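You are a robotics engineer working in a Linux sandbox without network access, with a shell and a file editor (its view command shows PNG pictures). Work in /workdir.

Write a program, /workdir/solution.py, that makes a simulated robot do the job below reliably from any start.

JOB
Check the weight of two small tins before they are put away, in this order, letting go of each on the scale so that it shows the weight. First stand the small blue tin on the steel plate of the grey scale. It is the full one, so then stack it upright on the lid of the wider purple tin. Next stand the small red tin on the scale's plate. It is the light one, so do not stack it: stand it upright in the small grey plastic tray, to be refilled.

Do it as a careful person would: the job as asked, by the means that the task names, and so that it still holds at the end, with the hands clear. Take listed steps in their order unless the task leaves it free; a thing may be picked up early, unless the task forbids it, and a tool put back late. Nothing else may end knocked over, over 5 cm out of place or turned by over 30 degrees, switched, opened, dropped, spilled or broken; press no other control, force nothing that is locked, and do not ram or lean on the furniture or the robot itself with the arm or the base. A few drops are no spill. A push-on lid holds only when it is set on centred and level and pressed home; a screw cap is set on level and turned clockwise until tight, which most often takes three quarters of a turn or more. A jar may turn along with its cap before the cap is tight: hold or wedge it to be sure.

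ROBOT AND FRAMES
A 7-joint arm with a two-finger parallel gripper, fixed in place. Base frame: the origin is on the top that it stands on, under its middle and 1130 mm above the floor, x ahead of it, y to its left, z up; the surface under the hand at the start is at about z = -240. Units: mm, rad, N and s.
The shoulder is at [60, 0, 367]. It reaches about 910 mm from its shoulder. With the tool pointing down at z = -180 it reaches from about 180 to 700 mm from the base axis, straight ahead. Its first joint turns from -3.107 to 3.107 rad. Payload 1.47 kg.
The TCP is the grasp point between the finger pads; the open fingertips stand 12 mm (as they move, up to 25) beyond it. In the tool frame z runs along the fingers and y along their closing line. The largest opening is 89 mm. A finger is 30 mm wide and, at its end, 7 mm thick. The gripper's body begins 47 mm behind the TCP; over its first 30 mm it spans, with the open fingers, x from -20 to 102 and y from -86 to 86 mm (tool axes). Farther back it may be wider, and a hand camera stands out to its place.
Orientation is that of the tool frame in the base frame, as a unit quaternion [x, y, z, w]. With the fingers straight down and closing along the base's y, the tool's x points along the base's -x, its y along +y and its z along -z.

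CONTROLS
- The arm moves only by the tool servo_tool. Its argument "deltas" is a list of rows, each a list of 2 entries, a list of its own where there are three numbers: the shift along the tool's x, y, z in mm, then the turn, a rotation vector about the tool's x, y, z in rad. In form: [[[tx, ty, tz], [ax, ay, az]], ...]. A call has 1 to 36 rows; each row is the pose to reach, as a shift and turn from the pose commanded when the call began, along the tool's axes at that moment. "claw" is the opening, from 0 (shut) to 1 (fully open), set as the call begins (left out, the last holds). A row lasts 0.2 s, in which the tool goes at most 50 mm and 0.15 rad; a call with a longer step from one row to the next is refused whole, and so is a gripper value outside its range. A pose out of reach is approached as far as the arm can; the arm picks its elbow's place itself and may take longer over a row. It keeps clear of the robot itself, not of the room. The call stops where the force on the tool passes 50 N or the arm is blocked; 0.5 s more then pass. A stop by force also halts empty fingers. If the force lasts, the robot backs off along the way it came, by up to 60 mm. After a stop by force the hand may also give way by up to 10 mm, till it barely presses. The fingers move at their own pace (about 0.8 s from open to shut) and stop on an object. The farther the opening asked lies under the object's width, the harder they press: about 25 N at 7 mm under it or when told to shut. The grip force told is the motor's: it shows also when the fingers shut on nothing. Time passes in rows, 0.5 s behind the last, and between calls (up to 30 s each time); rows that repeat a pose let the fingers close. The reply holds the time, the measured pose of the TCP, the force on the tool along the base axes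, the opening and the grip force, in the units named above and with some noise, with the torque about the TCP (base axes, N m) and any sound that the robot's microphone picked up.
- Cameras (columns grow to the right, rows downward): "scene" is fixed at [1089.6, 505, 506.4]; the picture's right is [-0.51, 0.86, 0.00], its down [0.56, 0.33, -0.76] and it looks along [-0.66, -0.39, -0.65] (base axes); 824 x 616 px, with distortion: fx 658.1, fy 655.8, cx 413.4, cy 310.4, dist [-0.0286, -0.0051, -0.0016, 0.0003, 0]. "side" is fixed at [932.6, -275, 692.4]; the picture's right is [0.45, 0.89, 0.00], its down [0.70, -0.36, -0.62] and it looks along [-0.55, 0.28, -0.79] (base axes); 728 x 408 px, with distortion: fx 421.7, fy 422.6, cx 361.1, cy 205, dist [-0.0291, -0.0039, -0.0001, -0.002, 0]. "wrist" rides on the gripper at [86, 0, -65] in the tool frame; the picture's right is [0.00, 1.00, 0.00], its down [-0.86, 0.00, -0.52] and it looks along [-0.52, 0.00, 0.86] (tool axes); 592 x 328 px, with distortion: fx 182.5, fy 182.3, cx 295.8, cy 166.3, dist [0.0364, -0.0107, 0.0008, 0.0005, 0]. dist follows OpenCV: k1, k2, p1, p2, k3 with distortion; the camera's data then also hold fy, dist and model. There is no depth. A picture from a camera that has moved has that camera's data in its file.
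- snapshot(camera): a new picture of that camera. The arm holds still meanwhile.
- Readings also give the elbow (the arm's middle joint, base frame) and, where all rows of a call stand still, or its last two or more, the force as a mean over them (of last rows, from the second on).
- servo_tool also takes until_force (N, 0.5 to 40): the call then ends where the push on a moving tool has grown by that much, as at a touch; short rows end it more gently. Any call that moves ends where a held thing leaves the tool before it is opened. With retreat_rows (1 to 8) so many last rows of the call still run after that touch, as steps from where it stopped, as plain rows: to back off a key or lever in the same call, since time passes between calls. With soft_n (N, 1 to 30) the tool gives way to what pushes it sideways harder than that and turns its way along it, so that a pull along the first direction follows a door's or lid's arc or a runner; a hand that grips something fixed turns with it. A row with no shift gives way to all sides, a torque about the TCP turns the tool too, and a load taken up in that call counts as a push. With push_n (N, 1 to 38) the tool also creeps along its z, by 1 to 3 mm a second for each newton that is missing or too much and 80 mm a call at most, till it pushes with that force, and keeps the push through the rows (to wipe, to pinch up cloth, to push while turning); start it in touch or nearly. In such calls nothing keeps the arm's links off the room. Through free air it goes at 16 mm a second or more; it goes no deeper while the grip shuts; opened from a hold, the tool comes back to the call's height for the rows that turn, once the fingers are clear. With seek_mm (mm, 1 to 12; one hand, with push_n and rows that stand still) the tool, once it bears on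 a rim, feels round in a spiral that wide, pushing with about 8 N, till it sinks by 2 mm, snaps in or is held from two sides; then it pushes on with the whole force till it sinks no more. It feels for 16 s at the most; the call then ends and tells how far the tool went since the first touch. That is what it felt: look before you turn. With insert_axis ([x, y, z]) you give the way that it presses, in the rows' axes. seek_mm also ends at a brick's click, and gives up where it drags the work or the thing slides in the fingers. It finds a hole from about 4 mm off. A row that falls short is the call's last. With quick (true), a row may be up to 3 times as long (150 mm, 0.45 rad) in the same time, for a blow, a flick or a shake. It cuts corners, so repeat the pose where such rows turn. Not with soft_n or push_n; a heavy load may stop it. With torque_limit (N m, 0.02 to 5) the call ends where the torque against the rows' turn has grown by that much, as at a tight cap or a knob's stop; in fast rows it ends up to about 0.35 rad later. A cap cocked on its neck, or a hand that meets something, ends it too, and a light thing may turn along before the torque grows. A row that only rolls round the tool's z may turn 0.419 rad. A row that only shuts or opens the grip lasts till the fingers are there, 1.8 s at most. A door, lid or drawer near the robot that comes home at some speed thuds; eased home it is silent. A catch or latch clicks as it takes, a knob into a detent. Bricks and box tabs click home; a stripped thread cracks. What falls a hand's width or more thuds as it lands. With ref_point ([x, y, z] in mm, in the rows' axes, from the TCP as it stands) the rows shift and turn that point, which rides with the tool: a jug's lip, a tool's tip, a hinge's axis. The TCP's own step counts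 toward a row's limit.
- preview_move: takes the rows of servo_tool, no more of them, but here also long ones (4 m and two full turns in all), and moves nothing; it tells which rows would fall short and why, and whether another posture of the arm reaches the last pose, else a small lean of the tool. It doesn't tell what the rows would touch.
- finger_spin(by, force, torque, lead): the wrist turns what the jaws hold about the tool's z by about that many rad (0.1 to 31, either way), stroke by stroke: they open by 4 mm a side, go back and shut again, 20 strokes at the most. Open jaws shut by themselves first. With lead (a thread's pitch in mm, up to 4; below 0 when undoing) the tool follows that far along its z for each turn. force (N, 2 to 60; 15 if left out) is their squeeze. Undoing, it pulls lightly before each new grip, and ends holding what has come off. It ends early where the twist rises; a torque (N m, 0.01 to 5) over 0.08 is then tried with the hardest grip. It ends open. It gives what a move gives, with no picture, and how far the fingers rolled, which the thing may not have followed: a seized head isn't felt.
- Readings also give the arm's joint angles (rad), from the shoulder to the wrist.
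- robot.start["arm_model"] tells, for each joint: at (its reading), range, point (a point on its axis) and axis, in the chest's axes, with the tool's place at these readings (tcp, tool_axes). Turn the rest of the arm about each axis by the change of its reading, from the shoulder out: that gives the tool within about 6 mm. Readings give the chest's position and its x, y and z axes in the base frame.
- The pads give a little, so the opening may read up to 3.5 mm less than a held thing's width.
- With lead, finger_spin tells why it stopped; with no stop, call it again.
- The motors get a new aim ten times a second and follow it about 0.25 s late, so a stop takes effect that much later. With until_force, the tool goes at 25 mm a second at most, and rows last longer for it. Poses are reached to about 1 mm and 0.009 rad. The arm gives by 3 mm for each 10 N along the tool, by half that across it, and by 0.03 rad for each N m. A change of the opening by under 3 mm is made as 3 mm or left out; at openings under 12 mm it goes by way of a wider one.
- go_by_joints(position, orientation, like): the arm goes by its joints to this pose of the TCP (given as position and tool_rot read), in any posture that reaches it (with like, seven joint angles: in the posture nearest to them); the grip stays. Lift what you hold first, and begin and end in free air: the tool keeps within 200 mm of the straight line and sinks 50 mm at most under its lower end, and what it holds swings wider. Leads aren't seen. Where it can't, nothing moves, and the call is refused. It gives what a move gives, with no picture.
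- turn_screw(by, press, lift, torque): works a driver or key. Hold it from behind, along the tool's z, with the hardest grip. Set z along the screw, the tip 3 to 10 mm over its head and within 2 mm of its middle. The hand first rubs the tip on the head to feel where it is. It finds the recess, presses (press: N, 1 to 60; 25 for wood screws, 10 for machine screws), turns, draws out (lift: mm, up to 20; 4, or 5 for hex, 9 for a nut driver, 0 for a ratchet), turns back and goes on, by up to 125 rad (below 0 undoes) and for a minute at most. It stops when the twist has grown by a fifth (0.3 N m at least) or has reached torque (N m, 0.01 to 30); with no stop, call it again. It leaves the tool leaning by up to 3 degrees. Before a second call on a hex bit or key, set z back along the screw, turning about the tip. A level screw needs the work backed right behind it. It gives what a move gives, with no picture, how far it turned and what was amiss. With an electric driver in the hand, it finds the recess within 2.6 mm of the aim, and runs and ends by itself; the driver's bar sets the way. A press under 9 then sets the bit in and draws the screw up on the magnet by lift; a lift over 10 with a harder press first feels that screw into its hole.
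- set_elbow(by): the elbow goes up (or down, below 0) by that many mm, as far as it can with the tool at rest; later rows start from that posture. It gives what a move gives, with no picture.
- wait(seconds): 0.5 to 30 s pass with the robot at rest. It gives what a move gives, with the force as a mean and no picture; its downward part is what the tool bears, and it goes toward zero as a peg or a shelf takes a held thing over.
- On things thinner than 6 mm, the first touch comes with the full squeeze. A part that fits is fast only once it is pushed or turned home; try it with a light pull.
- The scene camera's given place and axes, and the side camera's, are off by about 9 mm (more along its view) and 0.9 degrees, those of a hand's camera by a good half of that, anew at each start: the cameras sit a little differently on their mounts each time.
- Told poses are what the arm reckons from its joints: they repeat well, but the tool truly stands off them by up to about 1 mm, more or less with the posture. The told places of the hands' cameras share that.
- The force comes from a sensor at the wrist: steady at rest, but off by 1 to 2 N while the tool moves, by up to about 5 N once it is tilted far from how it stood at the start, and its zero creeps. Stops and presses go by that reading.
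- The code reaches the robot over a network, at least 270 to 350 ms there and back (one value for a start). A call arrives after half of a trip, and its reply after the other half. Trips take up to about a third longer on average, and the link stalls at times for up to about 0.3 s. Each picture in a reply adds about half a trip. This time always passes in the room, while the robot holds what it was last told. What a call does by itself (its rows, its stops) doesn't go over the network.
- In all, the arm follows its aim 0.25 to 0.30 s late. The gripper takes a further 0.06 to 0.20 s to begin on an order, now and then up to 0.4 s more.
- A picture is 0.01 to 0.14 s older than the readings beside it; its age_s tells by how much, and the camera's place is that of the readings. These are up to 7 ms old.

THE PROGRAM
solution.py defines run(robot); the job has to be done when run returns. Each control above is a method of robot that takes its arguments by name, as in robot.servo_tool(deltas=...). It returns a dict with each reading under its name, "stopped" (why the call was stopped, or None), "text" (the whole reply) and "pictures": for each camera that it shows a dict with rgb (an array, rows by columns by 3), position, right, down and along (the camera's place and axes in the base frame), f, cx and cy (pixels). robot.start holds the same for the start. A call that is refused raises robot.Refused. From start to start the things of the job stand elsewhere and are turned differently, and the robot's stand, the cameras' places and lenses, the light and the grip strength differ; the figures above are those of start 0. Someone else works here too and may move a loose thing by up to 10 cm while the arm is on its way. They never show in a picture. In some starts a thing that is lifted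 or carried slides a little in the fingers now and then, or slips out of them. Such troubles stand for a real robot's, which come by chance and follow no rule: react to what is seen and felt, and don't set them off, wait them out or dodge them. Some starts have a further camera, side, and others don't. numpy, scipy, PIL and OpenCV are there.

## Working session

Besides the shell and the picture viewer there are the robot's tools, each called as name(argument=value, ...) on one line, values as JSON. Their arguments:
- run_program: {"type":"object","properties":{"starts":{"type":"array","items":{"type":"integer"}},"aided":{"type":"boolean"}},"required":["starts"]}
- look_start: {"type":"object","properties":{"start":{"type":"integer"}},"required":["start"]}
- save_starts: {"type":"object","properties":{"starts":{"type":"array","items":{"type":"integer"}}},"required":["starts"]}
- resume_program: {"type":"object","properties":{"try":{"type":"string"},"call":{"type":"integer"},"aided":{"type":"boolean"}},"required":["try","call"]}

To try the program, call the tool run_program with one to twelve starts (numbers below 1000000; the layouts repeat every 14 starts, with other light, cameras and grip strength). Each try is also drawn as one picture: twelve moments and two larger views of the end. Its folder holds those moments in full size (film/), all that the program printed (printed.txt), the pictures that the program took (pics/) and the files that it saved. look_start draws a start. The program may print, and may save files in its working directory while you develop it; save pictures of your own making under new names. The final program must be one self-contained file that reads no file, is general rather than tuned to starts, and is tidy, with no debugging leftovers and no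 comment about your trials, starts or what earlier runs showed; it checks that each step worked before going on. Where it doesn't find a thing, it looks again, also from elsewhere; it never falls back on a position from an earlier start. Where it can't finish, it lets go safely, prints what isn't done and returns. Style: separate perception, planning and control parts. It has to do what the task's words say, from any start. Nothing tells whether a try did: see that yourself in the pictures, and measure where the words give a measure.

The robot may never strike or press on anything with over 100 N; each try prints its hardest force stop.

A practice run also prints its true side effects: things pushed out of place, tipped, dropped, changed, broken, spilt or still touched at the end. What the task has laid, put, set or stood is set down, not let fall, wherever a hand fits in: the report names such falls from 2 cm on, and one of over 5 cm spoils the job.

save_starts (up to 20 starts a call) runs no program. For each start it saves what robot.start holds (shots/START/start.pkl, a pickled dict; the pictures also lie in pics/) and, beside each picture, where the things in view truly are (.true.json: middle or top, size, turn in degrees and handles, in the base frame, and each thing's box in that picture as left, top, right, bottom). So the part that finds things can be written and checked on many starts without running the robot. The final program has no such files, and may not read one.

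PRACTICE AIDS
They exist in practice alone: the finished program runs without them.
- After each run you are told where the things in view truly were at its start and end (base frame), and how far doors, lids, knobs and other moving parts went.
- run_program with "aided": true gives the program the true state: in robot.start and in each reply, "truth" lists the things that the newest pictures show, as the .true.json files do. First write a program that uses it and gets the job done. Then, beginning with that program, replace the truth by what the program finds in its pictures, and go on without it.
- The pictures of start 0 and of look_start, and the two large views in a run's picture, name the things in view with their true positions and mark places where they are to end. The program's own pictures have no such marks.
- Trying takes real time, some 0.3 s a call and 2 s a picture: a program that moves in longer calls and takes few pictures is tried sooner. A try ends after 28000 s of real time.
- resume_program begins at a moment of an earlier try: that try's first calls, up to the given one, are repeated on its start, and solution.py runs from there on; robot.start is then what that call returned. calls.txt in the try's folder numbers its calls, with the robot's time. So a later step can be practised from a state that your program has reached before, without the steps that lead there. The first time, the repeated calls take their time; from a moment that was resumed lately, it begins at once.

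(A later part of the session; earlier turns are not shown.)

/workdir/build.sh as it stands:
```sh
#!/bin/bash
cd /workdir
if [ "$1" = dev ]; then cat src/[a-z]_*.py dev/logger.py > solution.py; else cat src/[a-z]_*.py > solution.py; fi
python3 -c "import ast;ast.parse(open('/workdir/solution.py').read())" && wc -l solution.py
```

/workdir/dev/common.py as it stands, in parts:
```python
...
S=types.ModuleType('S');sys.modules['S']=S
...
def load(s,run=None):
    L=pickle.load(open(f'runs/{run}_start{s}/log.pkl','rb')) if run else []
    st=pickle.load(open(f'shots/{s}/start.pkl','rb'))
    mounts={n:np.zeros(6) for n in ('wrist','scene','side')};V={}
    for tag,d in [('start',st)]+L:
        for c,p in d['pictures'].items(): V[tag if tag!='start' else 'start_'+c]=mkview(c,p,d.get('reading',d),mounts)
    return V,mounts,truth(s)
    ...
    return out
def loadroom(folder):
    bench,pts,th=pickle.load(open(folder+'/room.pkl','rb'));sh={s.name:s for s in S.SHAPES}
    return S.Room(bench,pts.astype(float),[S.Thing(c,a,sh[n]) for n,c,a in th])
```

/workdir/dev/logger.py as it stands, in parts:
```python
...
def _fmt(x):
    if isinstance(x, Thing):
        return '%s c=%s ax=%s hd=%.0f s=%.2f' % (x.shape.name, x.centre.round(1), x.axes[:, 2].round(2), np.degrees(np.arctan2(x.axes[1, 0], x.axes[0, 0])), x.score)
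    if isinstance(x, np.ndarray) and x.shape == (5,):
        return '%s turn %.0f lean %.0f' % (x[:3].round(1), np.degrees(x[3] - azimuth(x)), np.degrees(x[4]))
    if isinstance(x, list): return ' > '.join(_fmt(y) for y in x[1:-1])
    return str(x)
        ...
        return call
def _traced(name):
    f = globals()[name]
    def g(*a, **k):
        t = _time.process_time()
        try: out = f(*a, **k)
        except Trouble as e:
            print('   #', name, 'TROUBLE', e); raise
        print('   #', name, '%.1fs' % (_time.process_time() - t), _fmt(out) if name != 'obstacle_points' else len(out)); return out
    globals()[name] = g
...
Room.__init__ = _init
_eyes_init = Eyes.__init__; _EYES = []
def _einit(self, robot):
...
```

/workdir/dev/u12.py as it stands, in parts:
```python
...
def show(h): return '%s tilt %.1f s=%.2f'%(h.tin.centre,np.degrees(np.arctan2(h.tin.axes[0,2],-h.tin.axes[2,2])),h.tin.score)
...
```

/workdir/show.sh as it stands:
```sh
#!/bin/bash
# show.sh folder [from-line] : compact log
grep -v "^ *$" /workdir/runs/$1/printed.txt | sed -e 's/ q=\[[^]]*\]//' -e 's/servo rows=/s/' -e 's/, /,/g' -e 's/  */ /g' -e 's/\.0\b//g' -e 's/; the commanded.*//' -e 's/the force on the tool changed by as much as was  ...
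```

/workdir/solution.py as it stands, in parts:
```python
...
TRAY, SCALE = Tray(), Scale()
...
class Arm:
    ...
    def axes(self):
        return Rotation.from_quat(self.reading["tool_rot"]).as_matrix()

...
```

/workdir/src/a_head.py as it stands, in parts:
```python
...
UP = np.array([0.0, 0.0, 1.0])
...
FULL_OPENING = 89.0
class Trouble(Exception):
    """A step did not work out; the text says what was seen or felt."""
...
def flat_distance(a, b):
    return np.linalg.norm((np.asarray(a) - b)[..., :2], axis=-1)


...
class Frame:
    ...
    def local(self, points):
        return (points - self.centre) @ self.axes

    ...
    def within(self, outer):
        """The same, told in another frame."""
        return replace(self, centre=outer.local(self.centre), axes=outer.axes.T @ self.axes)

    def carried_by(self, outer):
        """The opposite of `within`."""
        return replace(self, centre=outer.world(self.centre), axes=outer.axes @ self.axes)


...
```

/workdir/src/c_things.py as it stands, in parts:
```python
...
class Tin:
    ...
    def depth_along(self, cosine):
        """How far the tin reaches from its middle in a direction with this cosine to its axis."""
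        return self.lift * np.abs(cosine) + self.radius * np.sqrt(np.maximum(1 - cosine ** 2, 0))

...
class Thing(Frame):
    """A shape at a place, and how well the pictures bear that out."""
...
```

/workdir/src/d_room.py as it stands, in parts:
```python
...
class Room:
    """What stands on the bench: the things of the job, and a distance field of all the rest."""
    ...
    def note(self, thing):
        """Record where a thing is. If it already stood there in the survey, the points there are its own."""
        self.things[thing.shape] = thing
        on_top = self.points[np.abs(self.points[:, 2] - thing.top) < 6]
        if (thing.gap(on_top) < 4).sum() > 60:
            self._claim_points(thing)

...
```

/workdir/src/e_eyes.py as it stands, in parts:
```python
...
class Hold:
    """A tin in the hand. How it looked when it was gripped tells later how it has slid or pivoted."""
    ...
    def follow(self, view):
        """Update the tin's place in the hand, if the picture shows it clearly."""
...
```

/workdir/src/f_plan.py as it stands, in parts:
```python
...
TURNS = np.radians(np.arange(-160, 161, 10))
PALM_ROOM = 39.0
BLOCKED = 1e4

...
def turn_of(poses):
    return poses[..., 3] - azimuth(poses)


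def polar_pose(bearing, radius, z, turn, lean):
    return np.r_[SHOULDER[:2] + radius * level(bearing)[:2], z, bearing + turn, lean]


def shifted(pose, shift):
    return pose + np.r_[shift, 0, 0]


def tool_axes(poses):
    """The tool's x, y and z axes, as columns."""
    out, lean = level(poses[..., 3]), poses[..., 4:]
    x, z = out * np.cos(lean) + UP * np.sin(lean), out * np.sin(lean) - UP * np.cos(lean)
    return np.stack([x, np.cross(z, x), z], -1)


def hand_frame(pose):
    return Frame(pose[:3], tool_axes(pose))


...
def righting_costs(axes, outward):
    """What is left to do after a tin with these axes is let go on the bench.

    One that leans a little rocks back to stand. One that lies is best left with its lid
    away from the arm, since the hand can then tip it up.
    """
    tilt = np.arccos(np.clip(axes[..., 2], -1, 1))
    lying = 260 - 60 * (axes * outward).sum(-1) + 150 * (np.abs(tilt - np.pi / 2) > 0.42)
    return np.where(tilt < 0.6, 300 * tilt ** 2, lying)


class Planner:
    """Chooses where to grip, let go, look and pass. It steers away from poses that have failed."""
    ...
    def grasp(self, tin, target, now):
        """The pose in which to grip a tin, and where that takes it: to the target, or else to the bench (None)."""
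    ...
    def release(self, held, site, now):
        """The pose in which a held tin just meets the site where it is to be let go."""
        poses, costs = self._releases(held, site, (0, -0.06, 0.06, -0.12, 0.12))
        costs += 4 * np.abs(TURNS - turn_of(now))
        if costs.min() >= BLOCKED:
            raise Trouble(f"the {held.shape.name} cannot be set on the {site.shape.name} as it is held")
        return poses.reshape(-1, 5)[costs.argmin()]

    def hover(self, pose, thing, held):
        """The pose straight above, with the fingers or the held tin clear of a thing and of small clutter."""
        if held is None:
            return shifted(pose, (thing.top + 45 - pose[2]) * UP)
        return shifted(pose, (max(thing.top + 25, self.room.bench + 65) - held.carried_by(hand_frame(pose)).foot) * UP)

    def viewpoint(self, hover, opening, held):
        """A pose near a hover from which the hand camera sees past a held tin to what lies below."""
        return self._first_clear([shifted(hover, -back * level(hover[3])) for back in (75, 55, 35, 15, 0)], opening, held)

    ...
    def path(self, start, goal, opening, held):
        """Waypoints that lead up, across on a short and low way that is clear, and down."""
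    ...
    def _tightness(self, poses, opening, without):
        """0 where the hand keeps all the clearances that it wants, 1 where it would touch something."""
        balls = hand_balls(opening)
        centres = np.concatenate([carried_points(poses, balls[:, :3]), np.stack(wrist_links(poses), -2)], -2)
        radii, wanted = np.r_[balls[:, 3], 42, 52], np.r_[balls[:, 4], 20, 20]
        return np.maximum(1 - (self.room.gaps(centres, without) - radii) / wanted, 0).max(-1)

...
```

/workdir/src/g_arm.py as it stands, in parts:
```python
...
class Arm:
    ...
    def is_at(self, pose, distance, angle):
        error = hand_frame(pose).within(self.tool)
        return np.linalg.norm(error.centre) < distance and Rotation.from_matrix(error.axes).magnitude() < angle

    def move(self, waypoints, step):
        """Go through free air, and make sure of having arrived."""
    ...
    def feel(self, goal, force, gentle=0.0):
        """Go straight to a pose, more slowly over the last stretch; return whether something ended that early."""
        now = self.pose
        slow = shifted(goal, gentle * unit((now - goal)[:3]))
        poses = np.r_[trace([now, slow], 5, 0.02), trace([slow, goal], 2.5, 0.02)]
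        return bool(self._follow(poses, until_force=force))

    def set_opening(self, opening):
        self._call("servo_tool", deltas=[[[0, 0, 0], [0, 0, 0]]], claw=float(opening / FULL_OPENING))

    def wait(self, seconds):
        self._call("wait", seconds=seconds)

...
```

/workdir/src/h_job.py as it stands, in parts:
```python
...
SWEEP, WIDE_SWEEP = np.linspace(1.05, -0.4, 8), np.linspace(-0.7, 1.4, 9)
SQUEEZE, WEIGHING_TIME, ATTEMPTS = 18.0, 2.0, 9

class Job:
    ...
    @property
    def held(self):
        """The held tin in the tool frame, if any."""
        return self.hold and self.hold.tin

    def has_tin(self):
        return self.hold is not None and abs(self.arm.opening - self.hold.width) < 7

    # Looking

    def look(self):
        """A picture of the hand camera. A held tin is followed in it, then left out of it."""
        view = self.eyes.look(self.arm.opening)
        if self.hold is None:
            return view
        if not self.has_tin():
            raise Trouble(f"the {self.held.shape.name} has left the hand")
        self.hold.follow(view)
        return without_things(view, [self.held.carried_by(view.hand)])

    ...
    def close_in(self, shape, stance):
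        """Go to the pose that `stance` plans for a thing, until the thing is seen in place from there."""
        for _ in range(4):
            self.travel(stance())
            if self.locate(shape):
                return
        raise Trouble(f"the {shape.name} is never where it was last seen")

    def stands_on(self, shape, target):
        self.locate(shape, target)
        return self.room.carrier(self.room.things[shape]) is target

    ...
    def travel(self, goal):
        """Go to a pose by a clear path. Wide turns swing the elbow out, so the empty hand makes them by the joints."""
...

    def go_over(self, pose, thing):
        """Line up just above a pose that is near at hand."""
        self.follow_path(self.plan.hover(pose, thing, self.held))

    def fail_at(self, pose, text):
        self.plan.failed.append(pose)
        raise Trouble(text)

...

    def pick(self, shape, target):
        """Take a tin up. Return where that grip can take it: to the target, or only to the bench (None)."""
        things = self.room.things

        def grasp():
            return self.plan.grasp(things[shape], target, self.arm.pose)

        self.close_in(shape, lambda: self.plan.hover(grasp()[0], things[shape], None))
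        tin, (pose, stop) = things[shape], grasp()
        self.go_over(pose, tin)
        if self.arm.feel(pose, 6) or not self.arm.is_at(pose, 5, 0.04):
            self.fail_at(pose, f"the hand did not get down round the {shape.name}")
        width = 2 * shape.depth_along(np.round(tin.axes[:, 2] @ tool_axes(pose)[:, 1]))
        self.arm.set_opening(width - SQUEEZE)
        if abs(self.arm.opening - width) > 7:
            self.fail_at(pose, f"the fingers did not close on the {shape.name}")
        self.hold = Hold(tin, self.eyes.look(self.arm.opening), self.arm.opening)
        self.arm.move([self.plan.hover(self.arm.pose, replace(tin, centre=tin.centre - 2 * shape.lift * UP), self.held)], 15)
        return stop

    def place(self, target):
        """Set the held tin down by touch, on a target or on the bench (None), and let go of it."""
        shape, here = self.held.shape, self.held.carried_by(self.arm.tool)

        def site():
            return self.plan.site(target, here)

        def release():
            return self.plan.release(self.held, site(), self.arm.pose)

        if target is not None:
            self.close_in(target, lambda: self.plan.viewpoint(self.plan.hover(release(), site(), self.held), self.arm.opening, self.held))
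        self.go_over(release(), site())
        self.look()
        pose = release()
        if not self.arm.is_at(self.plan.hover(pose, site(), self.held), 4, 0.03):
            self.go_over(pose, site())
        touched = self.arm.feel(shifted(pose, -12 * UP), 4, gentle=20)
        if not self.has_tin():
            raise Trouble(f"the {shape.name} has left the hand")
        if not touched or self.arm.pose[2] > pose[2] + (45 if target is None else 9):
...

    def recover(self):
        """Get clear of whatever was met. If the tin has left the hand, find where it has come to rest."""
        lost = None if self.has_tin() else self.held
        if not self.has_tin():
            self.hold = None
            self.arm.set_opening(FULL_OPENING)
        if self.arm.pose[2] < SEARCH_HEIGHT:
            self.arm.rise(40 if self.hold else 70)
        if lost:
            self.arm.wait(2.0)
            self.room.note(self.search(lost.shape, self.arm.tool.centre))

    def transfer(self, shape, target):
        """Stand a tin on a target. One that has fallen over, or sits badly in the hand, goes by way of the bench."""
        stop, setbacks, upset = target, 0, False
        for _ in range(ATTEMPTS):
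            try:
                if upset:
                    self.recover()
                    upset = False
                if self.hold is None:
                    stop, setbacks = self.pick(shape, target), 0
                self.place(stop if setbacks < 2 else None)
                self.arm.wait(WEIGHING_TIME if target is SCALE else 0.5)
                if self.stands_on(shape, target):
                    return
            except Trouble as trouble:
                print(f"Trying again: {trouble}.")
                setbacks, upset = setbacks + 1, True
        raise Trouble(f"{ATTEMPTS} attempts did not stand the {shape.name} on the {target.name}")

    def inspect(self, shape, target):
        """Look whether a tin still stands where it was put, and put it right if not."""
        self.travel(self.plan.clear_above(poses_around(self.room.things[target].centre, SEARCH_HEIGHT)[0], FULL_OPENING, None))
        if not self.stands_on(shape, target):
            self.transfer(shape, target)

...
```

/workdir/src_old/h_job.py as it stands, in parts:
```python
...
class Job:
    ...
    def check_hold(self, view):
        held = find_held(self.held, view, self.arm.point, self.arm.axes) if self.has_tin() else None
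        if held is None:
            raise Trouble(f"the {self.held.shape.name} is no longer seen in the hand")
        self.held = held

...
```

```bash
cd /workdir && python3 - <<'EOF'
p='src/f_plan.py'; s=open(p).read()
a=s.index('    def hover(self'); b=s.index('    def viewpoint(')
s=s[:a]+'''    def hover(self, pose, top, held):
        """The pose straight above, with the fingers or the held tin clear of a height and of small clutter."""
        if held is None:
            return shifted(pose, (top + 45 - pose[2]) * UP)
        return shifted(pose, (max(top + 25, self.room.bench + 65) - held.carried_by(hand_frame(pose)).foot) * UP)

'''+s[b:]
open(p,'w').write(s)
p='src/h_job.py'; s=open(p).read()
a=s.index('    def go_over('); b=s.index('    def fail_at(')
s=s[:a]+s[b:]
a=s.index('    def pick('); b=s.index('    def recover(')
s=s[:a]+'''    def pick(self, shape, target):
        """Take a tin up. Return where that grip can take it: to the target, or only to the bench (None)."""
        def plan():
            tin = self.room.things[shape]
            pose, stop = self.plan.grasp(tin, target, self.arm.pose)
            return self.plan.hover(pose, tin.top, None), pose, stop

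        self.close_in(shape, lambda: plan()[0])
        tin, (hover, pose, stop) = self.room.things[shape], plan()
        self.travel(hover)
        if self.arm.feel(pose, 6) or not self.arm.is_at(pose, 5, 0.04):
            self.fail_at(pose, f"the hand did not get down round the {shape.name}")
        width = 2 * shape.depth_along(np.round(tin.axes[:, 2] @ tool_axes(pose)[:, 1]))
        self.arm.set_opening(width - SQUEEZE)
        if abs(self.arm.opening - width) > 7:
            self.fail_at(pose, f"the fingers did not close on the {shape.name}")
        self.hold = Hold(tin, self.eyes.look(self.arm.opening), self.arm.opening)
        self.arm.move([self.plan.hover(self.arm.pose, tin.foot, self.held)], 15)
        return stop

    def place(self, target):
        """Set the held tin down by touch, on a target or on the bench (None), and let go of it."""
        name, here = self.held.shape.name, self.held.carried_by(self.arm.tool)

        def plan():
            site = self.plan.site(target, here)
            pose = self.plan.release(self.held, site, self.arm.pose)
            return self.plan.hover(pose, site.top, self.held), pose

        if target:
            self.close_in(target, lambda: self.plan.viewpoint(plan()[0], self.arm.opening, self.held))
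        self.travel(plan()[0])
        self.look()
        hover, pose = plan()
        if not self.arm.is_at(hover, 3, 0.03):
            self.travel(hover)
        touched = self.arm.feel(shifted(pose, -12 * UP), 4, gentle=20)
        self.check_hold()
        if not touched or self.arm.pose[2] > pose[2] + (9 if target else 45):
            self.fail_at(pose, f"the {name} did not come to rest where it should")
        self.let_go(self.held.carried_by(hand_frame(pose)))

    def let_go(self, tin):
        """Open the hand round a tin that is borne, and rise clear of it."""
        self.arm.set_opening(FULL_OPENING)
        self.hold = None
        if tin.tilt < ROCKS_BACK:
            tin = Thing(np.r_[tin.centre[:2], tin.foot + tin.shape.lift], np.eye(3), tin.shape)
        self.room.note(tin)
        self.arm.move([self.plan.hover(self.arm.pose, tin.top, None)], 15)

'''+s[b:]
s=s.replace('''        if not self.has_tin():
            raise Trouble(f"the {self.held.shape.name} has left the hand")
        self.hold.follow(view)''','''        self.check_hold()
        self.hold.follow(view)''')
s=s.replace('''    # Looking
''','''    def check_hold(self):
        if not self.has_tin():
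            raise Trouble(f"the {self.held.shape.name} has left the hand")

    # Looking
''')
a=s.index('        stop, setbacks, upset = '); b=s.index('    def inspect(')
s=s[:a]+'''        stop, setbacks, upset = target, 0, False
        for _ in range(ATTEMPTS):
            try:
                if upset:
                    self.recover()
                    upset = False
                if self.hold is None:
                    stop, setbacks = self.pick(shape, target), 0
                self.place(stop)
                if stop:
                    self.arm.wait(WEIGHING_TIME if target is SCALE else 0.5)
                    if not self.stands_on(shape, target):
                        raise Trouble(f"the {shape.name} does not stand on the {target.name}")
                    return
            except Trouble as trouble:
                print(f"Trying again: {trouble}.")
                setbacks, upset = setbacks + 1, True
                stop = stop if setbacks < 3 else None
        raise Trouble(f"{ATTEMPTS} attempts did not stand the {shape.name} on the {target.name}")

'''+s[b:]
s=s.replace("ATTEMPTS = 18.0, 2.0, 9","ATTEMPTS = 18.0, 2.0, 10")
open(p,'w').write(s)
p='src/f_plan.py'; s=open(p).read()
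s=s.replace("PALM_ROOM = 39.0\n","PALM_ROOM, ROCKS_BACK = 39.0, 0.6\n").replace("np.where(tilt < 0.6,","np.where(tilt < ROCKS_BACK,")
open(p,'w').write(s)

p='dev/logger.py'; s=open(p).read()
a=s.index('def _traced('); b=s.index('_eyes_init = ')
s=s[:a]+'''def _traced(owner, name, show=_fmt):
    f = owner[name] if isinstance(owner, dict) else getattr(owner, name)
    def g(*a, **k):
        t = _time.process_time()
        try: out = f(*a, **k)
        except Trouble as e:
            print('   #', name, 'TROUBLE', e); raise
        print('   #', name, '%.1fs' % (_time.process_time() - t), show(out) if name != 'follow' else _fmt(a[0].tin)); return out
    if isinstance(owner, dict): owner[name] = g
    else: setattr(owner, name, g)
for _n in ('find_near', 'true_cameras', 'find_anyhow'): _traced(globals(), _n)
_traced(globals(), 'stereo_points', lambda o: len(o[1]))
_traced(Planner, 'grasp', lambda o: _fmt(o[0]) + ' ' + (o[1].name if o[1] else 'bench'))
_traced(Planner, 'release'); _traced(Hold, 'follow')
_traced(Planner, 'path', lambda o: 'z=%.0f vias=%d' % (o[0][2], len(o) - 3))
_room_init = Room.__init__
def _init(self, bench, bare, points, things):
    things = list(things)
    for t in things: print('   # survey', _fmt(t))
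    _pickle.dump((bench, bare.astype(np.float32), points.astype(np.float32), [(t.shape.name, t.centre, t.axes) for t in things]), open('room.pkl', 'wb'))
    _room_init(self, bench, bare, points, things)
Room.__init__ = _init
'''+s[b:]
open(p,'w').write(s)
p='dev/common.py'; s=open(p).read()
a=s.index('def loadroom(')
s=s[:a]+'''def loadroom(folder):
    d=pickle.load(open(folder+'/room.pkl','rb'));sh={s.name:s for s in S.SHAPES}
    if len(d)==3: d=(d[0],np.load('/workdir/dev/bare%s.npy'%folder.split('start')[1]),d[1],d[2])
    bench,bare,pts,th=d
    return S.Room(bench,bare.astype(float),pts.astype(float),[S.Thing(c,a,sh[n]) for n,c,a in th])
'''
open(p,'w').write(s)
EOF
cat > dev/u8.py <<'EOF'
from common import *
# offline planning test on logged rooms
def fmt(x): return '%s turn %.0f lean %.0f' % (x[:3].round(0), np.degrees(S.turn_of(x)), np.degrees(x[4]))
for f in sys.argv[1:]:
    room=loadroom('runs/'+f);P=S.Planner(room)
    now=S.polar_pose(0,550,170,0,.3);print('==',f,len(room.points),len(room.open_places))
    for sh,tg in S.STEPS:
        t=time.time();tin=room.things[sh]
        g,stop=P.grasp(tin,tg,now);held=tin.within(S.hand_frame(g));t1=time.time()
        tt=P.site(stop,tin);r=P.release(held,tt,g);t2=time.time()
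        a=P.hover(g,tin.foot,held);b=P.hover(r,tt.top,held)
        vp=P.viewpoint(b,73,held)
        p=P.path(a,vp,73,held);t3=time.time()
        c=held.carried_by(S.hand_frame(r)).centre
        print(sh.name[:4],tt.shape.name[:5],fmt(g),'d%.0f'%(tin.top-g[2]),'t%.2f'%P._tightness(g,89,[sh]),'->',fmt(r),'t%.2f'%P._tightness(r,89,[sh]),'off',tt.local(c)[:2].round(),'back %.0f'%S.flat_distance(vp,b),'vias',len(p)-3,'rise %.0f'%(p[0][2]-max(a[2],b[2])),'(%.1f %.1f %.1f)'%(t1-t,t2-t1,t3-t2))
        room.note(S.Thing(c,np.eye(3),sh));now=b
EOF
python3 dev/u8.py 007_start0 007_start9 && ./build.sh dev
```

```text
== 007_start0 94198 116
blue scale [ 343.  484. -205.] turn 0 lean 0 d24 t0.00 -> [ 654.  190. -159.] turn 0 lean 0 t0.00 off [13. 13.] back 75 vias 0 rise 0 (1.3 0.1 0.0)
blue purpl [ 654.  190. -159.] turn 0 lean 0 d24 t0.00 -> [ 403.   49. -155.] turn 0 lean 0 t0.00 off [0. 0.] back 75 vias 0 rise 0 (0.2 0.0 0.0)
red  scale [ 469.  387. -215.] turn 0 lean 0 d24 t0.00 -> [ 654.  190. -169.] turn 0 lean 0 t0.00 off [13. 13.] back 75 vias 0 rise 0 (0.3 0.1 0.0)
red  tray [ 654.  190. -161.] turn 130 lean 0 d16 t0.00 -> [ 605. -289. -203.] turn 130 lean 0 t0.06 off [0. 0.] back 0 vias 0 rise 0 (0.3 0.0 0.0)
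== 007_start9 120604 97
blue scale [ 477.  341. -206.] turn 0 lean 0 d24 t0.00 -> [ 654.  191. -160.] turn 0 lean 0 t0.00 off [13. 13.] back 75 vias 0 rise 0 (0.8 0.1 0.0)
blue purpl [ 654.  191. -160.] turn 0 lean 0 d24 t0.00 -> [ 403.   49. -156.] turn 0 lean 0 t0.00 off [0. 0.] back 75 vias 0 rise 0 (0.2 0.0 0.0)
red  scale [ 599.  415. -208.] turn 0 lean 28 d16 t0.00 -> [ 654.  191. -162.] turn 0 lean 28 t0.00 off [13. 13.] back 75 vias 0 rise 0 (0.2 0.0 0.0)
red  tray [ 654.  191. -162.] turn -160 lean -8 d16 t0.00 -> [ 673. -196. -204.] turn -160 lean -8 t0.13 off [0. 0.] back 0 vias 0 rise 0 (0.3 0.0 0.0)
1527 solution.py
```

run_program(starts=[0,9,6,8,3,11,7], aided=true)

```text
start 0: the program ran to its end; ended at 255 s after 100 calls; force stops 0; side effects: none; picture: runs/008_start0/film.png
truly, at the start (base frame, mm): tin of metal polish middle [343.0, 483.0, -210.0], turned -20.0 degrees; scale pan top [672.0, 191.0, -194.0], turned 135.0 degrees; tin of car wax middle [403.0, 49.0, -215.0], turned -135.0 degrees; tin of valve compound middle [468.0, 386.0, -215.0], turned -149.0 degrees; screw tray top [605.0, -289.0, -236.0], turned 167.0 degrees; middle pipe clamp tail stop middle [124.0, 180.0, -198.0], slid to 0.0 (shut 0.0, open 540.0)
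truly, at the end (base frame, mm): tin of metal polish middle [403.0, 48.0, -160.0], turned -69.0 degrees; scale pan top [672.0, 191.0, -194.0], turned 135.0 degrees; tin of car wax middle [403.0, 49.0, -215.0], turned -135.0 degrees; tin of valve compound middle [606.0, -288.0, -211.0], turned 147.0 degrees; screw tray top [605.0, -290.0, -236.0], turned 167.0 degrees; sanding blank middle [587.0, -7.0, -225.0], turned -65.0 degrees; scale plate middle [672.0, 191.0, -197.0], slid to 0.4 (shut 0.0, open 8.0); hex nut middle [156.0, -198.0, 4.0], turned -135.0 degrees; hex nut middle [191.0, -233.0, 5.0], turned -135.0 degrees; hex nut middle [226.0, -269.0, 5.0], turned -135.0 degrees; bench scale middle [686.0, 205.0, -216.0], turned 135.0 degrees; middle pipe clamp tail stop middle [124.0, 180.0, -198.0], slid to 0.0 (shut 0.0, open 540.0); tare button middle [711.0, 336.0, -184.0], slid to -0.0 (shut 0.0, open 6.0)
truly, parts that move: middle pipe clamp tail stop slides from 0 (shut) to 540 (open) mm: 0 at the start, 0 to 0 on the way, 0 at the end; tare button slides from 0 (shut) to 6 (open) mm: -0 at the start, -0 to -0 on the way, -0 at the end; scale plate slides from 0 (shut) to 8 (open) mm: 0.4 at the start, 0.4 to 0.7 on the way, 0.4 at the end; lathe mandrel turns from 0 (shut) to 360 (open) degrees: 0 at the start, 0 to 0 on the way, 0 at the end; lathe speed dial turns from 0 (shut) to 180 (open) degrees: 0 at the start, 0 to 0 on the way, 0 at the end; lathe switch turns from 0 (shut) to 50 (open) degrees: -0 at the start, -0 to -0 on the way, -0 at the end; short pipe clamp tail stop slides from 0 (shut) to 370 (open) mm: 0 at the start, 0 to 0 on the way, 0 at the end; shop vacuum switch turns from 0 (shut) to 50 (open) degrees: -0 at the start, -0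 to -0 on the way, -0 at the end

start 9: the program ran to its end; ended at 336 s after 129 calls; force stops 0; side effects: none; picture: runs/008_start9/film.png
truly, at the start (base frame, mm): tin of metal polish middle [477.0, 341.0, -210.0], turned -58.0 degrees; scale pan top [672.0, 191.0, -194.0], turned 135.0 degrees; tin of car wax middle [403.0, 50.0, -215.0], turned -135.0 degrees; tin of valve compound middle [599.0, 415.0, -215.0], turned -152.0 degrees; screw tray top [672.0, -196.0, -236.0], turned 111.0 degrees; hex nut middle [226.0, -269.0, 5.0], turned -135.0 degrees; hex nut middle [191.0, -233.0, 5.0], turned -135.0 degrees; hex nut middle [156.0, -198.0, 4.0], turned -135.0 degrees; sanding blank middle [587.0, -7.0, -225.0], turned -65.0 degrees; lathe mandrel middle [713.0, -376.0, 50.0], turned to 0.0 degrees (shut 0.0, open 360.0); lathe speed dial middle [515.0, -479.0, 10.0], turned to 0.0 degrees (shut 0.0, open 180.0); screw tray middle [672.0, -196.0, -225.0], turned 111.0 degrees
truly, at the end (base frame, mm): tin of metal polish middle [404.0, 50.0, -160.0], turned -110.0 degrees; scale pan top [672.0, 191.0, -194.0], turned 135.0 degrees; tin of car wax middle [403.0, 50.0, -215.0], turned -135.0 degrees; tin of valve compound middle [662.0, -197.0, -211.0], turned 107.0 degrees; screw tray top [667.0, -197.0, -236.0], turned 112.0 degrees; sanding blank middle [587.0, -7.0, -225.0], turned -65.0 degrees; hex nut middle [156.0, -198.0, 4.0], turned -135.0 degrees; hex nut middle [226.0, -269.0, 5.0], turned -135.0 degrees; scale plate middle [672.0, 191.0, -197.0], slid to 0.4 (shut 0.0, open 8.0); middle pipe clamp tail stop middle [124.0, 180.0, -198.0], slid to 0.0 (shut 0.0, open 540.0); bench scale middle [686.0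, 205.0, -216.0], turned 135.0 degrees; screw tray middle [667.0, -197.0, -225.0], turned 112.0 degrees
truly, parts that move: lathe mandrel turns from 0 (shut) to 360 (open) degrees: 0 at the start, 0 to 0 on the way, 0 at the end; lathe speed dial turns from 0 (shut) to 180 (open) degrees: 0 at the start, 0 to 0 on the way, 0 at the end; tare button slides from 0 (shut) to 6 (open) mm: -0 at the start, -0 to -0 on the way, -0 at the end; scale plate slides from 0 (shut) to 8 (open) mm: 0.4 at the start, 0.4 to 0.9 on the way, 0.4 at the end; tailstock crank turns from 0 (shut) to 1440 (open) degrees: 0 at the start, 0 to 0 on the way, 0 at the end; lathe switch turns from 0 (shut) to 50 (open) degrees: -0 at the start, -0 to -0 on the way, -0 at the end; middle pipe clamp tail stop slides from 0 (shut) to 540 (open) mm: 0 at the start, 0 to 0 on the way, 0 at the end

start 6: the program ran to its end; ended at 461 s after 197 calls; force stops 0; side effects: none; picture: runs/008_start6/film.png
truly, at the start (base frame, mm): tin of metal polish middle [448.0, 339.0, -210.0], turned 151.0 degrees; scale pan top [672.0, 191.0, -194.0], turned 135.0 degrees; tin of car wax middle [374.0, 96.0, -215.0], turned 146.0 degrees; tin of valve compound middle [544.0, 436.0, -215.0], turned 145.0 degrees; screw tray top [663.0, -215.0, -236.0], turned -30.0 degrees; scale plate middle [672.0, 191.0, -197.0], slid to 0.4 (shut 0.0, open 8.0); bench scale middle [686.0, 205.0, -216.0], turned 135.0 degrees; sanding blank middle [587.0, -7.0, -225.0], turned -65.0 degrees; tare button middle [711.0, 336.0, -184.0], slid to -0.0 (shut 0.0, open 6.0); hex bolt middle [813.0, 39.0, -232.0], turned -95.0 degrees; tailstock crank middle [985.0, -104.0, 61.0], turned to 0.0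 degrees (shut 0.0, open 1440.0)
truly, at the end (base frame, mm): tin of metal polish middle [374.0, 94.0, -160.0], turned 121.0 degrees; scale pan top [672.0, 191.0, -194.0], turned 135.0 degrees; tin of car wax middle [374.0, 95.0, -215.0], turned 146.0 degrees; tin of valve compound middle [651.0, -206.0, -211.0], turned 85.0 degrees; screw tray top [663.0, -215.0, -236.0], turned -30.0 degrees; sanding blank middle [587.0, -7.0, -225.0], turned -65.0 degrees; middle pipe clamp tail stop middle [124.0, 180.0, -198.0], slid to 0.0 (shut 0.0, open 540.0); hex nut middle [156.0, -198.0, 4.0], turned -135.0 degrees; hex nut middle [191.0, -233.0, 5.0], turned -135.0 degrees; scale plate middle [672.0, 191.0, -197.0], slid to 0.4 (shut 0.0, open 8.0); hex nut middle [226.0, -269.0, 5.0], turned -135.0 degrees; bench scale middle [686.0, 205.0, -216.0], turned 135.0 degrees
truly, parts that move: scale plate slides from 0 (shut) to 8 (open) mm: 0.4 at the start, 0.4 to 0.7 on the way, 0.4 at the end; tare button slides from 0 (shut) to 6 (open) mm: -0 at the start, -0 to -0 on the way, -0 at the end; tailstock crank turns from 0 (shut) to 1440 (open) degrees: 0 at the start, 0 to 0 on the way, 0 at the end; lathe mandrel turns from 0 (shut) to 360 (open) degrees: 0 at the start, 0 to 0 on the way, 0 at the end; lathe speed dial turns from 0 (shut) to 180 (open) degrees: 0 at the start, 0 to 0 on the way, 0 at the end; lathe switch turns from 0 (shut) to 50 (open) degrees: -0 at the start, -0 to -0 on the way, -0 at the end; middle pipe clamp tail stop slides from 0 (shut) to 540 (open) mm: 0 at the start, 0 to 0 on the way, 0 at the end

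start 8: the program ran to its end; ended at 283 s after 112 calls; force stops 0; side effects: none; picture: runs/008_start8/film.png
truly, at the start (base frame, mm): tin of metal polish middle [515.0, 462.0, -210.0], turned 52.0 degrees; scale pan top [672.0, 191.0, -194.0], turned 135.0 degrees; tin of car wax middle [441.0, 24.0, -215.0], turned -42.0 degrees; tin of valve compound middle [430.0, 518.0, -215.0], turned 132.0 degrees; screw tray top [745.0, -58.0, -236.0], turned -46.0 degrees; sanding blank middle [587.0, -7.0, -225.0], turned -65.0 degrees; tailstock crank middle [985.0, -104.0, 61.0], turned to 0.0 degrees (shut 0.0, open 1440.0); screw tray middle [745.0, -58.0, -225.0], turned -46.0 degrees; lathe mandrel middle [713.0, -376.0, 50.0], turned to 0.0 degrees (shut 0.0, open 360.0); scale plate middle [672.0, 191.0, -197.0], slid to 0.4 (shut 0.0, open 8.0); hex bolt middle [813.0, 39.0, -232.0], turned -95.0 degrees; bench scale middle [686.0, 205.0, -216.0], turned 135.0 degrees
truly, at the end (base frame, mm): tin of metal polish middle [443.0, 23.0, -160.0], turned 10.0 degrees; scale pan top [672.0, 191.0, -194.0], turned 135.0 degrees; tin of car wax middle [441.0, 24.0, -215.0], turned -42.0 degrees; tin of valve compound middle [739.0, -52.0, -211.0], turned 92.0 degrees; screw tray top [746.0, -58.0, -236.0], turned -46.0 degrees; sanding blank middle [587.0, -7.0, -225.0], turned -65.0 degrees; hex nut middle [191.0, -233.0, 5.0], turned -135.0 degrees; hex nut middle [156.0, -198.0, 4.0], turned -135.0 degrees; scale plate middle [672.0, 191.0, -197.0], slid to 0.4 (shut 0.0, open 8.0); hex nut middle [226.0, -269.0, 5.0], turned -135.0 degrees; bench scale middle [686.0, 205.0, -216.0], turned 135.0 degrees; screw tray middle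 [746.0, -58.0, -225.0], turned -46.0 degrees; middle pipe clamp tail stop middle [124.0, 180.0, -198.0], slid to 0.0 (shut 0.0, open 540.0)
truly, parts that move: tailstock crank turns from 0 (shut) to 1440 (open) degrees: 0 at the start, 0 to 0 on the way, 0 at the end; lathe mandrel turns from 0 (shut) to 360 (open) degrees: 0 at the start, 0 to 0 on the way, 0 at the end; scale plate slides from 0 (shut) to 8 (open) mm: 0.4 at the start, 0.4 to 0.7 on the way, 0.4 at the end; tare button slides from 0 (shut) to 6 (open) mm: -0 at the start, -0 to -0 on the way, -0 at the end; lathe speed dial turns from 0 (shut) to 180 (open) degrees: 0 at the start, 0 to 0 on the way, 0 at the end; lathe switch turns from 0 (shut) to 50 (open) degrees: -0 at the start, -0 to -0 on the way, -0 at the end; middle pipe clamp tail stop slides from 0 (shut) to 540 (open) mm: 0 at the start, 0 to 0 on the way, 0 at the end; short pipe clamp tail stop slides from 0 (shut) to 370 (open) mm: 0 at the start, 0 to 0 on the way, 0 at the end

start 3: the program ran to its end; ended at 508 s after 216 calls; force stops 0; side effects: none; picture: runs/008_start3/film.png
truly, at the start (base frame, mm): tin of metal polish middle [462.0, 449.0, -210.0], turned 7.0 degrees; scale pan top [672.0, 262.0, -194.0], turned 135.0 degrees; tin of car wax middle [403.0, 120.0, -215.0], turned -135.0 degrees; tin of valve compound middle [602.0, 468.0, -215.0], turned 63.0 degrees; screw tray top [571.0, -218.0, -236.0], turned -20.0 degrees; middle pipe clamp tail stop middle [124.0, 251.0, -198.0], slid to 0.0 (shut 0.0, open 540.0)
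truly, at the end (base frame, mm): tin of metal polish middle [485.0, 358.0, -210.0], turned -21.0 degrees; scale pan top [672.0, 262.0, -194.0], turned 135.0 degrees; tin of car wax middle [403.0, 120.0, -215.0], turned -135.0 degrees; tin of valve compound middle [602.0, 468.0, -215.0], turned 63.0 degrees; screw tray top [571.0, -218.0, -236.0], turned -20.0 degrees; scale plate middle [672.0, 262.0, -197.0], slid to 0.4 (shut 0.0, open 8.0); tare button middle [711.0, 407.0, -184.0], slid to -0.0 (shut 0.0, open 6.0); bench scale middle [686.0, 276.0, -216.0], turned 135.0 degrees; sanding blank middle [587.0, 64.0, -225.0], turned -65.0 degrees; middle pipe clamp tail stop middle [124.0, 251.0, -198.0], slid to 0.0 (shut 0.0, open 540.0)
truly, parts that move: middle pipe clamp tail stop slides from 0 (shut) to 540 (open) mm: 0 at the start, 0 to 0 on the way, 0 at the end; tare button slides from 0 (shut) to 6 (open) mm: -0 at the start, -0 to -0 on the way, -0 at the end; scale plate slides from 0 (shut) to 8 (open) mm: 0.4 at the start, 0.4 to 0.4 on the way, 0.4 at the end; tailstock crank turns from 0 (shut) to 1440 (open) degrees: 0 at the start, 0 to 0 on the way, 0 at the end; lathe mandrel turns from 0 (shut) to 360 (open) degrees: 0 at the start, 0 to 0 on the way, 0 at the end; lathe speed dial turns from 0 (shut) to 180 (open) degrees: 0 at the start, 0 to 0 on the way, 0 at the end; lathe switch turns from 0 (shut) to 50 (open) degrees: -0 at the start, -0 to -0 on the way, -0 at the end; short pipe clamp tail stop slides from 0 (shut) to 370 (open) mm: 0 at the start, 0 to 0 on the way, 0 at the end

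start 11: the program ran to its end; ended at 251 s after 100 calls; force stops 0; side effects: none; picture: runs/008_start11/film.png
truly, at the start (base frame, mm): tin of metal polish middle [372.0, 440.0, -210.0], turned 178.0 degrees; scale pan top [672.0, 191.0, -194.0], turned 135.0 degrees; tin of car wax middle [403.0, 50.0, -215.0], turned -135.0 degrees; tin of valve compound middle [545.0, 339.0, -215.0], turned 173.0 degrees; screw tray top [470.0, -133.0, -236.0], turned 43.0 degrees; middle pipe clamp tail stop middle [124.0, 180.0, -198.0], slid to 0.0 (shut 0.0, open 540.0); middle pipe clamp middle [32.0, 272.0, -201.0], turned -45.0 degrees; long pipe clamp middle [117.0, 499.0, -201.0], turned -45.0 degrees
truly, at the end (base frame, mm): tin of metal polish middle [402.0, 49.0, -160.0], turned 137.0 degrees; scale pan top [672.0, 191.0, -194.0], turned 135.0 degrees; tin of car wax middle [403.0, 50.0, -215.0], turned -135.0 degrees; tin of valve compound middle [469.0, -133.0, -211.0], turned 119.0 degrees; screw tray top [470.0, -133.0, -236.0], turned 43.0 degrees; sanding blank middle [587.0, -7.0, -225.0], turned -65.0 degrees; screw tray middle [470.0, -133.0, -225.0], turned 43.0 degrees; scale plate middle [672.0, 191.0, -197.0], slid to 0.4 (shut 0.0, open 8.0); hex nut middle [156.0, -198.0, 4.0], turned -135.0 degrees; hex nut middle [191.0, -233.0, 5.0], turned -135.0 degrees; hex nut middle [226.0, -269.0, 5.0], turned -135.0 degrees; bench scale middle [686.0, 205.0, -216.0], turned 135.0 degrees; middle pipe clamp tail stop middle [124.0, 180.0, -198.0], slid to 0.0 (shut 0.0, open 540.0); tare button middle [711.0, 336.0, -184.0], slid to -0.0 (shut 0.0, open 6.0)
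truly, parts that move: middle pipe clamp tail stop slides from 0 (shut) to 540 (open) mm: 0 at the start, 0 to 0 on the way, 0 at the end; tare button slides from 0 (shut) to 6 (open) mm: -0 at the start, -0 to -0 on the way, -0 at the end; scale plate slides from 0 (shut) to 8 (open) mm: 0.4 at the start, 0.4 to 0.7 on the way, 0.4 at the end; tailstock crank turns from 0 (shut) to 1440 (open) degrees: 0 at the start, 0 to 0 on the way, 0 at the end; lathe mandrel turns from 0 (shut) to 360 (open) degrees: 0 at the start, 0 to 0 on the way, 0 at the end; lathe speed dial turns from 0 (shut) to 180 (open) degrees: 0 at the start, 0 to 0 on the way, 0 at the end; lathe switch turns from 0 (shut) to 50 (open) degrees: -0 at the start, -0 to -0 on the way, -0 at the end; short pipe clamp tail stop slides from 0 (shut) to 370 (open) mm: 0 at the start, 0 to 0 on the way, 0 at the end

start 7: the program ran to its end; ended at 415 s after 162 calls; force stops 0; side effects: none; picture: runs/008_start7/film.png
truly, at the start (base frame, mm): tin of metal polish middle [368.0, 462.0, -210.0], turned 70.0 degrees; scale pan top [672.0, 191.0, -194.0], turned 135.0 degrees; tin of car wax middle [414.0, 32.0, -215.0], turned -130.0 degrees; tin of valve compound middle [573.0, 425.0, -215.0], turned -88.0 degrees; screw tray top [602.0, -300.0, -236.0], turned -155.0 degrees; hex nut middle [226.0, -269.0, 5.0], turned -135.0 degrees; hex nut middle [191.0, -233.0, 5.0], turned -135.0 degrees; hex nut middle [156.0, -198.0, 4.0], turned -135.0 degrees; sanding blank middle [587.0, -7.0, -225.0], turned -65.0 degrees; lathe mandrel middle [713.0, -376.0, 50.0], turned to 0.0 degrees (shut 0.0, open 360.0); lathe speed dial middle [515.0, -479.0, 10.0], turned to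 0.0 degrees (shut 0.0, open 180.0); screw tray middle [602.0, -300.0, -225.0], turned -155.0 degrees
truly, at the end (base frame, mm): tin of metal polish middle [414.0, 31.0, -160.0], turned 22.0 degrees; scale pan top [672.0, 191.0, -194.0], turned 135.0 degrees; tin of car wax middle [414.0, 32.0, -215.0], turned -130.0 degrees; tin of valve compound middle [604.0, -291.0, -211.0], turned -165.0 degrees; screw tray top [603.0, -293.0, -236.0], turned -156.0 degrees; sanding blank middle [587.0, -7.0, -225.0], turned -65.0 degrees; hex nut middle [156.0, -198.0, 4.0], turned -135.0 degrees; hex nut middle [191.0, -233.0, 5.0], turned -135.0 degrees; hex nut middle [226.0, -269.0, 5.0], turned -135.0 degrees; scale plate middle [672.0, 191.0, -197.0], slid to 0.4 (shut 0.0, open 8.0); middle pipe clamp tail stop middle [124.0, 180.0, -198.0], slid to 0.0 (shut 0.0, open 540.0); bench scale middle [686.0, 205.0, -216.0], turned 135.0 degrees
truly, parts that move: lathe mandrel turns from 0 (shut) to 360 (open) degrees: 0 at the start, 0 to 0 on the way, 0 at the end; lathe speed dial turns from 0 (shut) to 180 (open) degrees: 0 at the start, 0 to 0 on the way, 0 at the end; tare button slides from 0 (shut) to 6 (open) mm: -0 at the start, -0 to -0 on the way, -0 at the end; scale plate slides from 0 (shut) to 8 (open) mm: 0.4 at the start, 0.4 to 0.7 on the way, 0.4 at the end; tailstock crank turns from 0 (shut) to 1440 (open) degrees: 0 at the start, 0 to 0 on the way, 0 at the end; lathe switch turns from 0 (shut) to 50 (open) degrees: -0 at the start, -0 to -0 on the way, -0 at the end; middle pipe clamp tail stop slides from 0 (shut) to 540 (open) mm: 0 at the start, 0 to 0 on the way, 0 at the end; short pipe clamp tail stop slides from 0 (shut) to 370 (open)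 mm: 0 at the start, 0 to 0 on the way, 0 at the end
```

```bash
cd /workdir && ./show.sh 008_start3 | sed -n '28,130p'; ./show.sh 008_start3 | grep -n "Trying\|Stopped\|Not done"
```

```text
 22 snap wrist
 23 s2 t=66.7 p=[600.3,-229.7,169.6] F=[0.4,-0.1,-0.3] op=88.9/0 
 24 snap wrist
 25 s2 t=68.6 p=[575.1,-149,170.4] F=[0.6,-0.6,-0.2] op=88.9/0.1 
 26 snap wrist
 # stereo_points 39.0s 167314
 # survey scale c=[ 672.2 261. -195.9] ax=[0. 0. 1.] hd=135 s=0.89
 # survey tray c=[ 572.4 -218.1 -211.9] ax=[0. 0. 1.] hd=159 s=0.84
 # survey purple tin c=[ 402.8 119.7 -216.9] ax=[0. 0. 1.] hd=0 s=0.64
 # survey blue tin c=[ 461.6 448.9 -211.9] ax=[0. 0. 1.] hd=0 s=0.70
 # survey red tin c=[ 602.4 467.5 -216.9] ax=[0. 0. 1.] hd=0 s=0.73
 # grasp 0.8s [ 461.6 448.9 -205.9] turn 0 lean 0 scale
 # path 0.0s z=170 vias=0
 27 s5 t=101.1 p=[589.3,-107.1,169.9] F=[-0.1,0.2,0.1] op=88.9/0.1 
 28 go_by rows=0 t=102.9 p=[589.2,-107.4,170] F=[0.4,0,-0.1] op=88.9/0 
 # path 0.0s z=170 vias=0
 29 s21 t=108.8 p=[466.2,449.3,-137.8] F=[0.1,0.1,0.1] op=88.9/0 
 TRUTH blue ((417,485,-210),0) 12
 30 s1 t=110.8 p=[460.9,448,-137.8] F=[0.1,0.1,0] op=88.9/0 
 31 snap wrist
 # find_near 0.7s blue tin c=[ 416.9 483.9 -211.9] ax=[0. 0. 1.] hd=0 s=0.76
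 # grasp 0.4s [ 416.9 483.9 -205.9] turn 0 lean 0 scale
 # path 0.0s z=-137 vias=0
 32 s4 t=114.2 p=[416.2,484.2,-136.8] F=[-0.2,0.1,-0.1] op=88.9/0.1 
 33 snap wrist
 # find_near 1.0s blue tin c=[ 417.7 483.9 -211.9] ax=[0. 0. 1.] hd=-1 s=0.70
 # grasp 0.4s [ 417.7 483.9 -205.9] turn 0 lean 0 scale
 # path 0.0s z=-137 vias=0
 34 s3 t=117.6 p=[417.8,483.7,-137] F=[0.2,0.1,0.1] op=88.9/0.2 
 35 s15 {'until_force': 6} t=121.6 p=[417.4,483.9,-206.3] F=[0.1,0,0.3] op=88.9/0 
 36 s1 {'claw': 0.6067415730337079} t=123.1 p=[417.7,484.1,-205.8] F=[0.2,0.3,0.6] op=74.1/27.9 
 37 snap wrist
 38 s5 t=125.7 p=[417.1,483.3,-141.4] F=[-0.4,0,-2.3] op=74.1/28.3 
 TRUTH blue ((417,483,-145),0) 12
 # release 0.0s [ 648.2 236.9 -159.7] turn 0 lean 0
 # path 0.0s z=-135 vias=0
 39 s15 t=129.6 p=[580,209.8,-135.8] F=[0,-0.2,-1.9] op=74.1/27.7 
 TRUTH blue ((580,210,-140),0) -19
 40 snap wrist
 # follow 0.7s blue tin c=[-0. 0. 6.1] ax=[ 0. 0. -1.] hd=54 s=0.92
 # find_near 0.2s None
 # path 0.0s z=-30 vias=0
 41 s9 t=134 p=[580.6,222.2,-29.8] F=[0.4,-0.3,-1.9] op=74.1/27.7 
 TRUTH blue ((582,223,-34),17) -20
 42 snap wrist
 # follow 0.7s blue tin c=[-0. 0. 6.1] ax=[ 0. 0. -1.] hd=54 s=0.92
 # path 0.0s z=-30 vias=0
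 43 s7 t=137.5 p=[676.9,192.3,-29.7] F=[0.2,-0.3,-1.7] op=74.1/27.8 
 TRUTH blue ((678,193,-34),17) -26
 44 snap wrist
 # follow 1.0s blue tin c=[-0. 0. 6.1] ax=[ 0. 0. -1.] hd=54 s=0.92
 # path 0.0s z=-30 vias=0
 45 s6 t=141.3 p=[698.9,272.9,-29.9] F=[0.3,-0.3,-1.9] op=74.1/27.8 
 TRUTH blue ((700,273,-34),18) -20
 46 snap wrist
 # follow 0.8s blue tin c=[-0. 0. 6.1] ax=[ 0. 0. -1.] hd=54 s=0.92
 # path 0.0s z=-30 vias=0
 47 s6 t=145 p=[619.4,322.4,-29.8] F=[0.3,-0.1,-2] op=74.1/27.9 
 TRUTH blue ((621,323,-34),17) -13
 48 snap wrist
 # follow 0.7s blue tin c=[-0. 0. 6.1] ax=[ 0. 0. -1.] hd=54 s=0.92
 49 snap scene
 50 snap side
 # find_anyhow 2.1s scale c=[ 672.6 260.3 -195.9] ax=[0. 0. 1.] hd=135 s=0.90
 # release 0.0s [ 648.7 236.1 -159.7] turn 0 lean 0
 # path 0.0s z=-30 vias=0
 51 s11 t=153 p=[579.3,208,-135.2] F=[0.2,-0.2,-2] op=74.1/28.3 
 TRUTH blue ((579,208,-139),0) -20
 52 snap wrist
 # follow 0.8s blue tin c=[-0. 0. 6.1] ax=[ 0. 0. -1.] hd=54 s=0.92
 # find_near 0.2s None
 # path 0.0s z=-30 vias=0
 53 s9 t=157.3 p=[579.9,221.4,-29.9] F=[0.5,-0.4,-2] op=74.1/28.6 
 TRUTH blue ((581,222,-34),17) -20
 54 snap wrist
 # follow 1.0s blue tin c=[-0. 0. 6.1] ax=[ 0. 0. -1.] hd=54 s=0.92
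 # path 0.0s z=-30 vias=0
 55 s7 t=161 p=[676.4,192.2,-29.9] F=[0.4,-0.5,-2.1] op=74.1/28.3 
 TRUTH blue ((678,193,-34),17) -26
 56 snap wrist
 # follow 0.7s blue tin c=[-0. 0. 6.1] ax=[ 0. 0. -1.] hd=54 s=0.92
 # path 0.0s z=-30 vias=0
 57 s6 t=164.6 p=[700.2,271.8,-29.8] F=[0.2,-0.2,-1.8] op=74.1/28.2 
 TRUTH blue ((701,272,-34),17) -20
 58 snap wrist
 # follow 0.7s blue tin c=[-0. 0. 6.1] ax=[ 0. 0. -1.] hd=54 s=0.92
 # path 0.0s z=-30 vias=0
 59 s6 t=168.2 p=[619.3,321.2,-30] F=[0.2,-0.5,-2] op=74.1/27.8 
 TRUTH blue ((621,322,-34),17) -13
 60 snap wrist
 # follow 0.8s blue tin c=[-0. 0. 6.1] ax=[ 0. 0. -1.] hd=54 s=0.92
 61 snap scene
 62 snap side
 # find_anyhow 1.9s scale c=[ 673. 260.3 -195.9] ax=[0. 0. 1.] hd=135 s=0.90
 # release 0.0s [ 649.1 236.1 -159.7] turn 0 lean 0
 # path 0.0s z=-30 vias=0
 63 s11 t=175.9 p=[579.8,208.1,-134.7] F=[0,0.3,-1.9] op=73.7/28 
 TRUTH blue ((580,208,-140),0) -22
 64 snap wrist
 # follow 0.8s blue tin c=[-0.1 0. 6.5] ax=[ 0. 0. -1.] hd=54 s=0.91
 # find_near 0.2s None
 # path 0.0s z=-30 vias=0
 65 s9 t=180.1 p=[580.1,221.3,-30.3] F=[0.4,0,-2.1] op=73.3/27.9 
182:Trying again: the scale is never where it was last seen.
304:Trying again: the scale is never where it was last seen.
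426:Trying again: the scale is never where it was last seen.
438:Trying again: the blue tin did not come to rest where it should.
450:Trying again: the blue tin did not come to rest where it should.
460:Trying again: the blue tin did not come to rest where it should.
470:Trying again: the blue tin did not come to rest where it should.
480:Trying again: the blue tin did not come to rest where it should.
491:Trying again: the blue tin did not come to rest where it should.
502:Trying again: the blue tin did not come to rest where it should.
503:Stopped: 10 attempts did not stand the blue tin on the scale.
504:Not done: standing the blue tin on the scale.
505:Not done: standing the blue tin on the purple tin.
506:Not done: standing the red tin on the scale.
507:Not done: standing the red tin on the tray.
```

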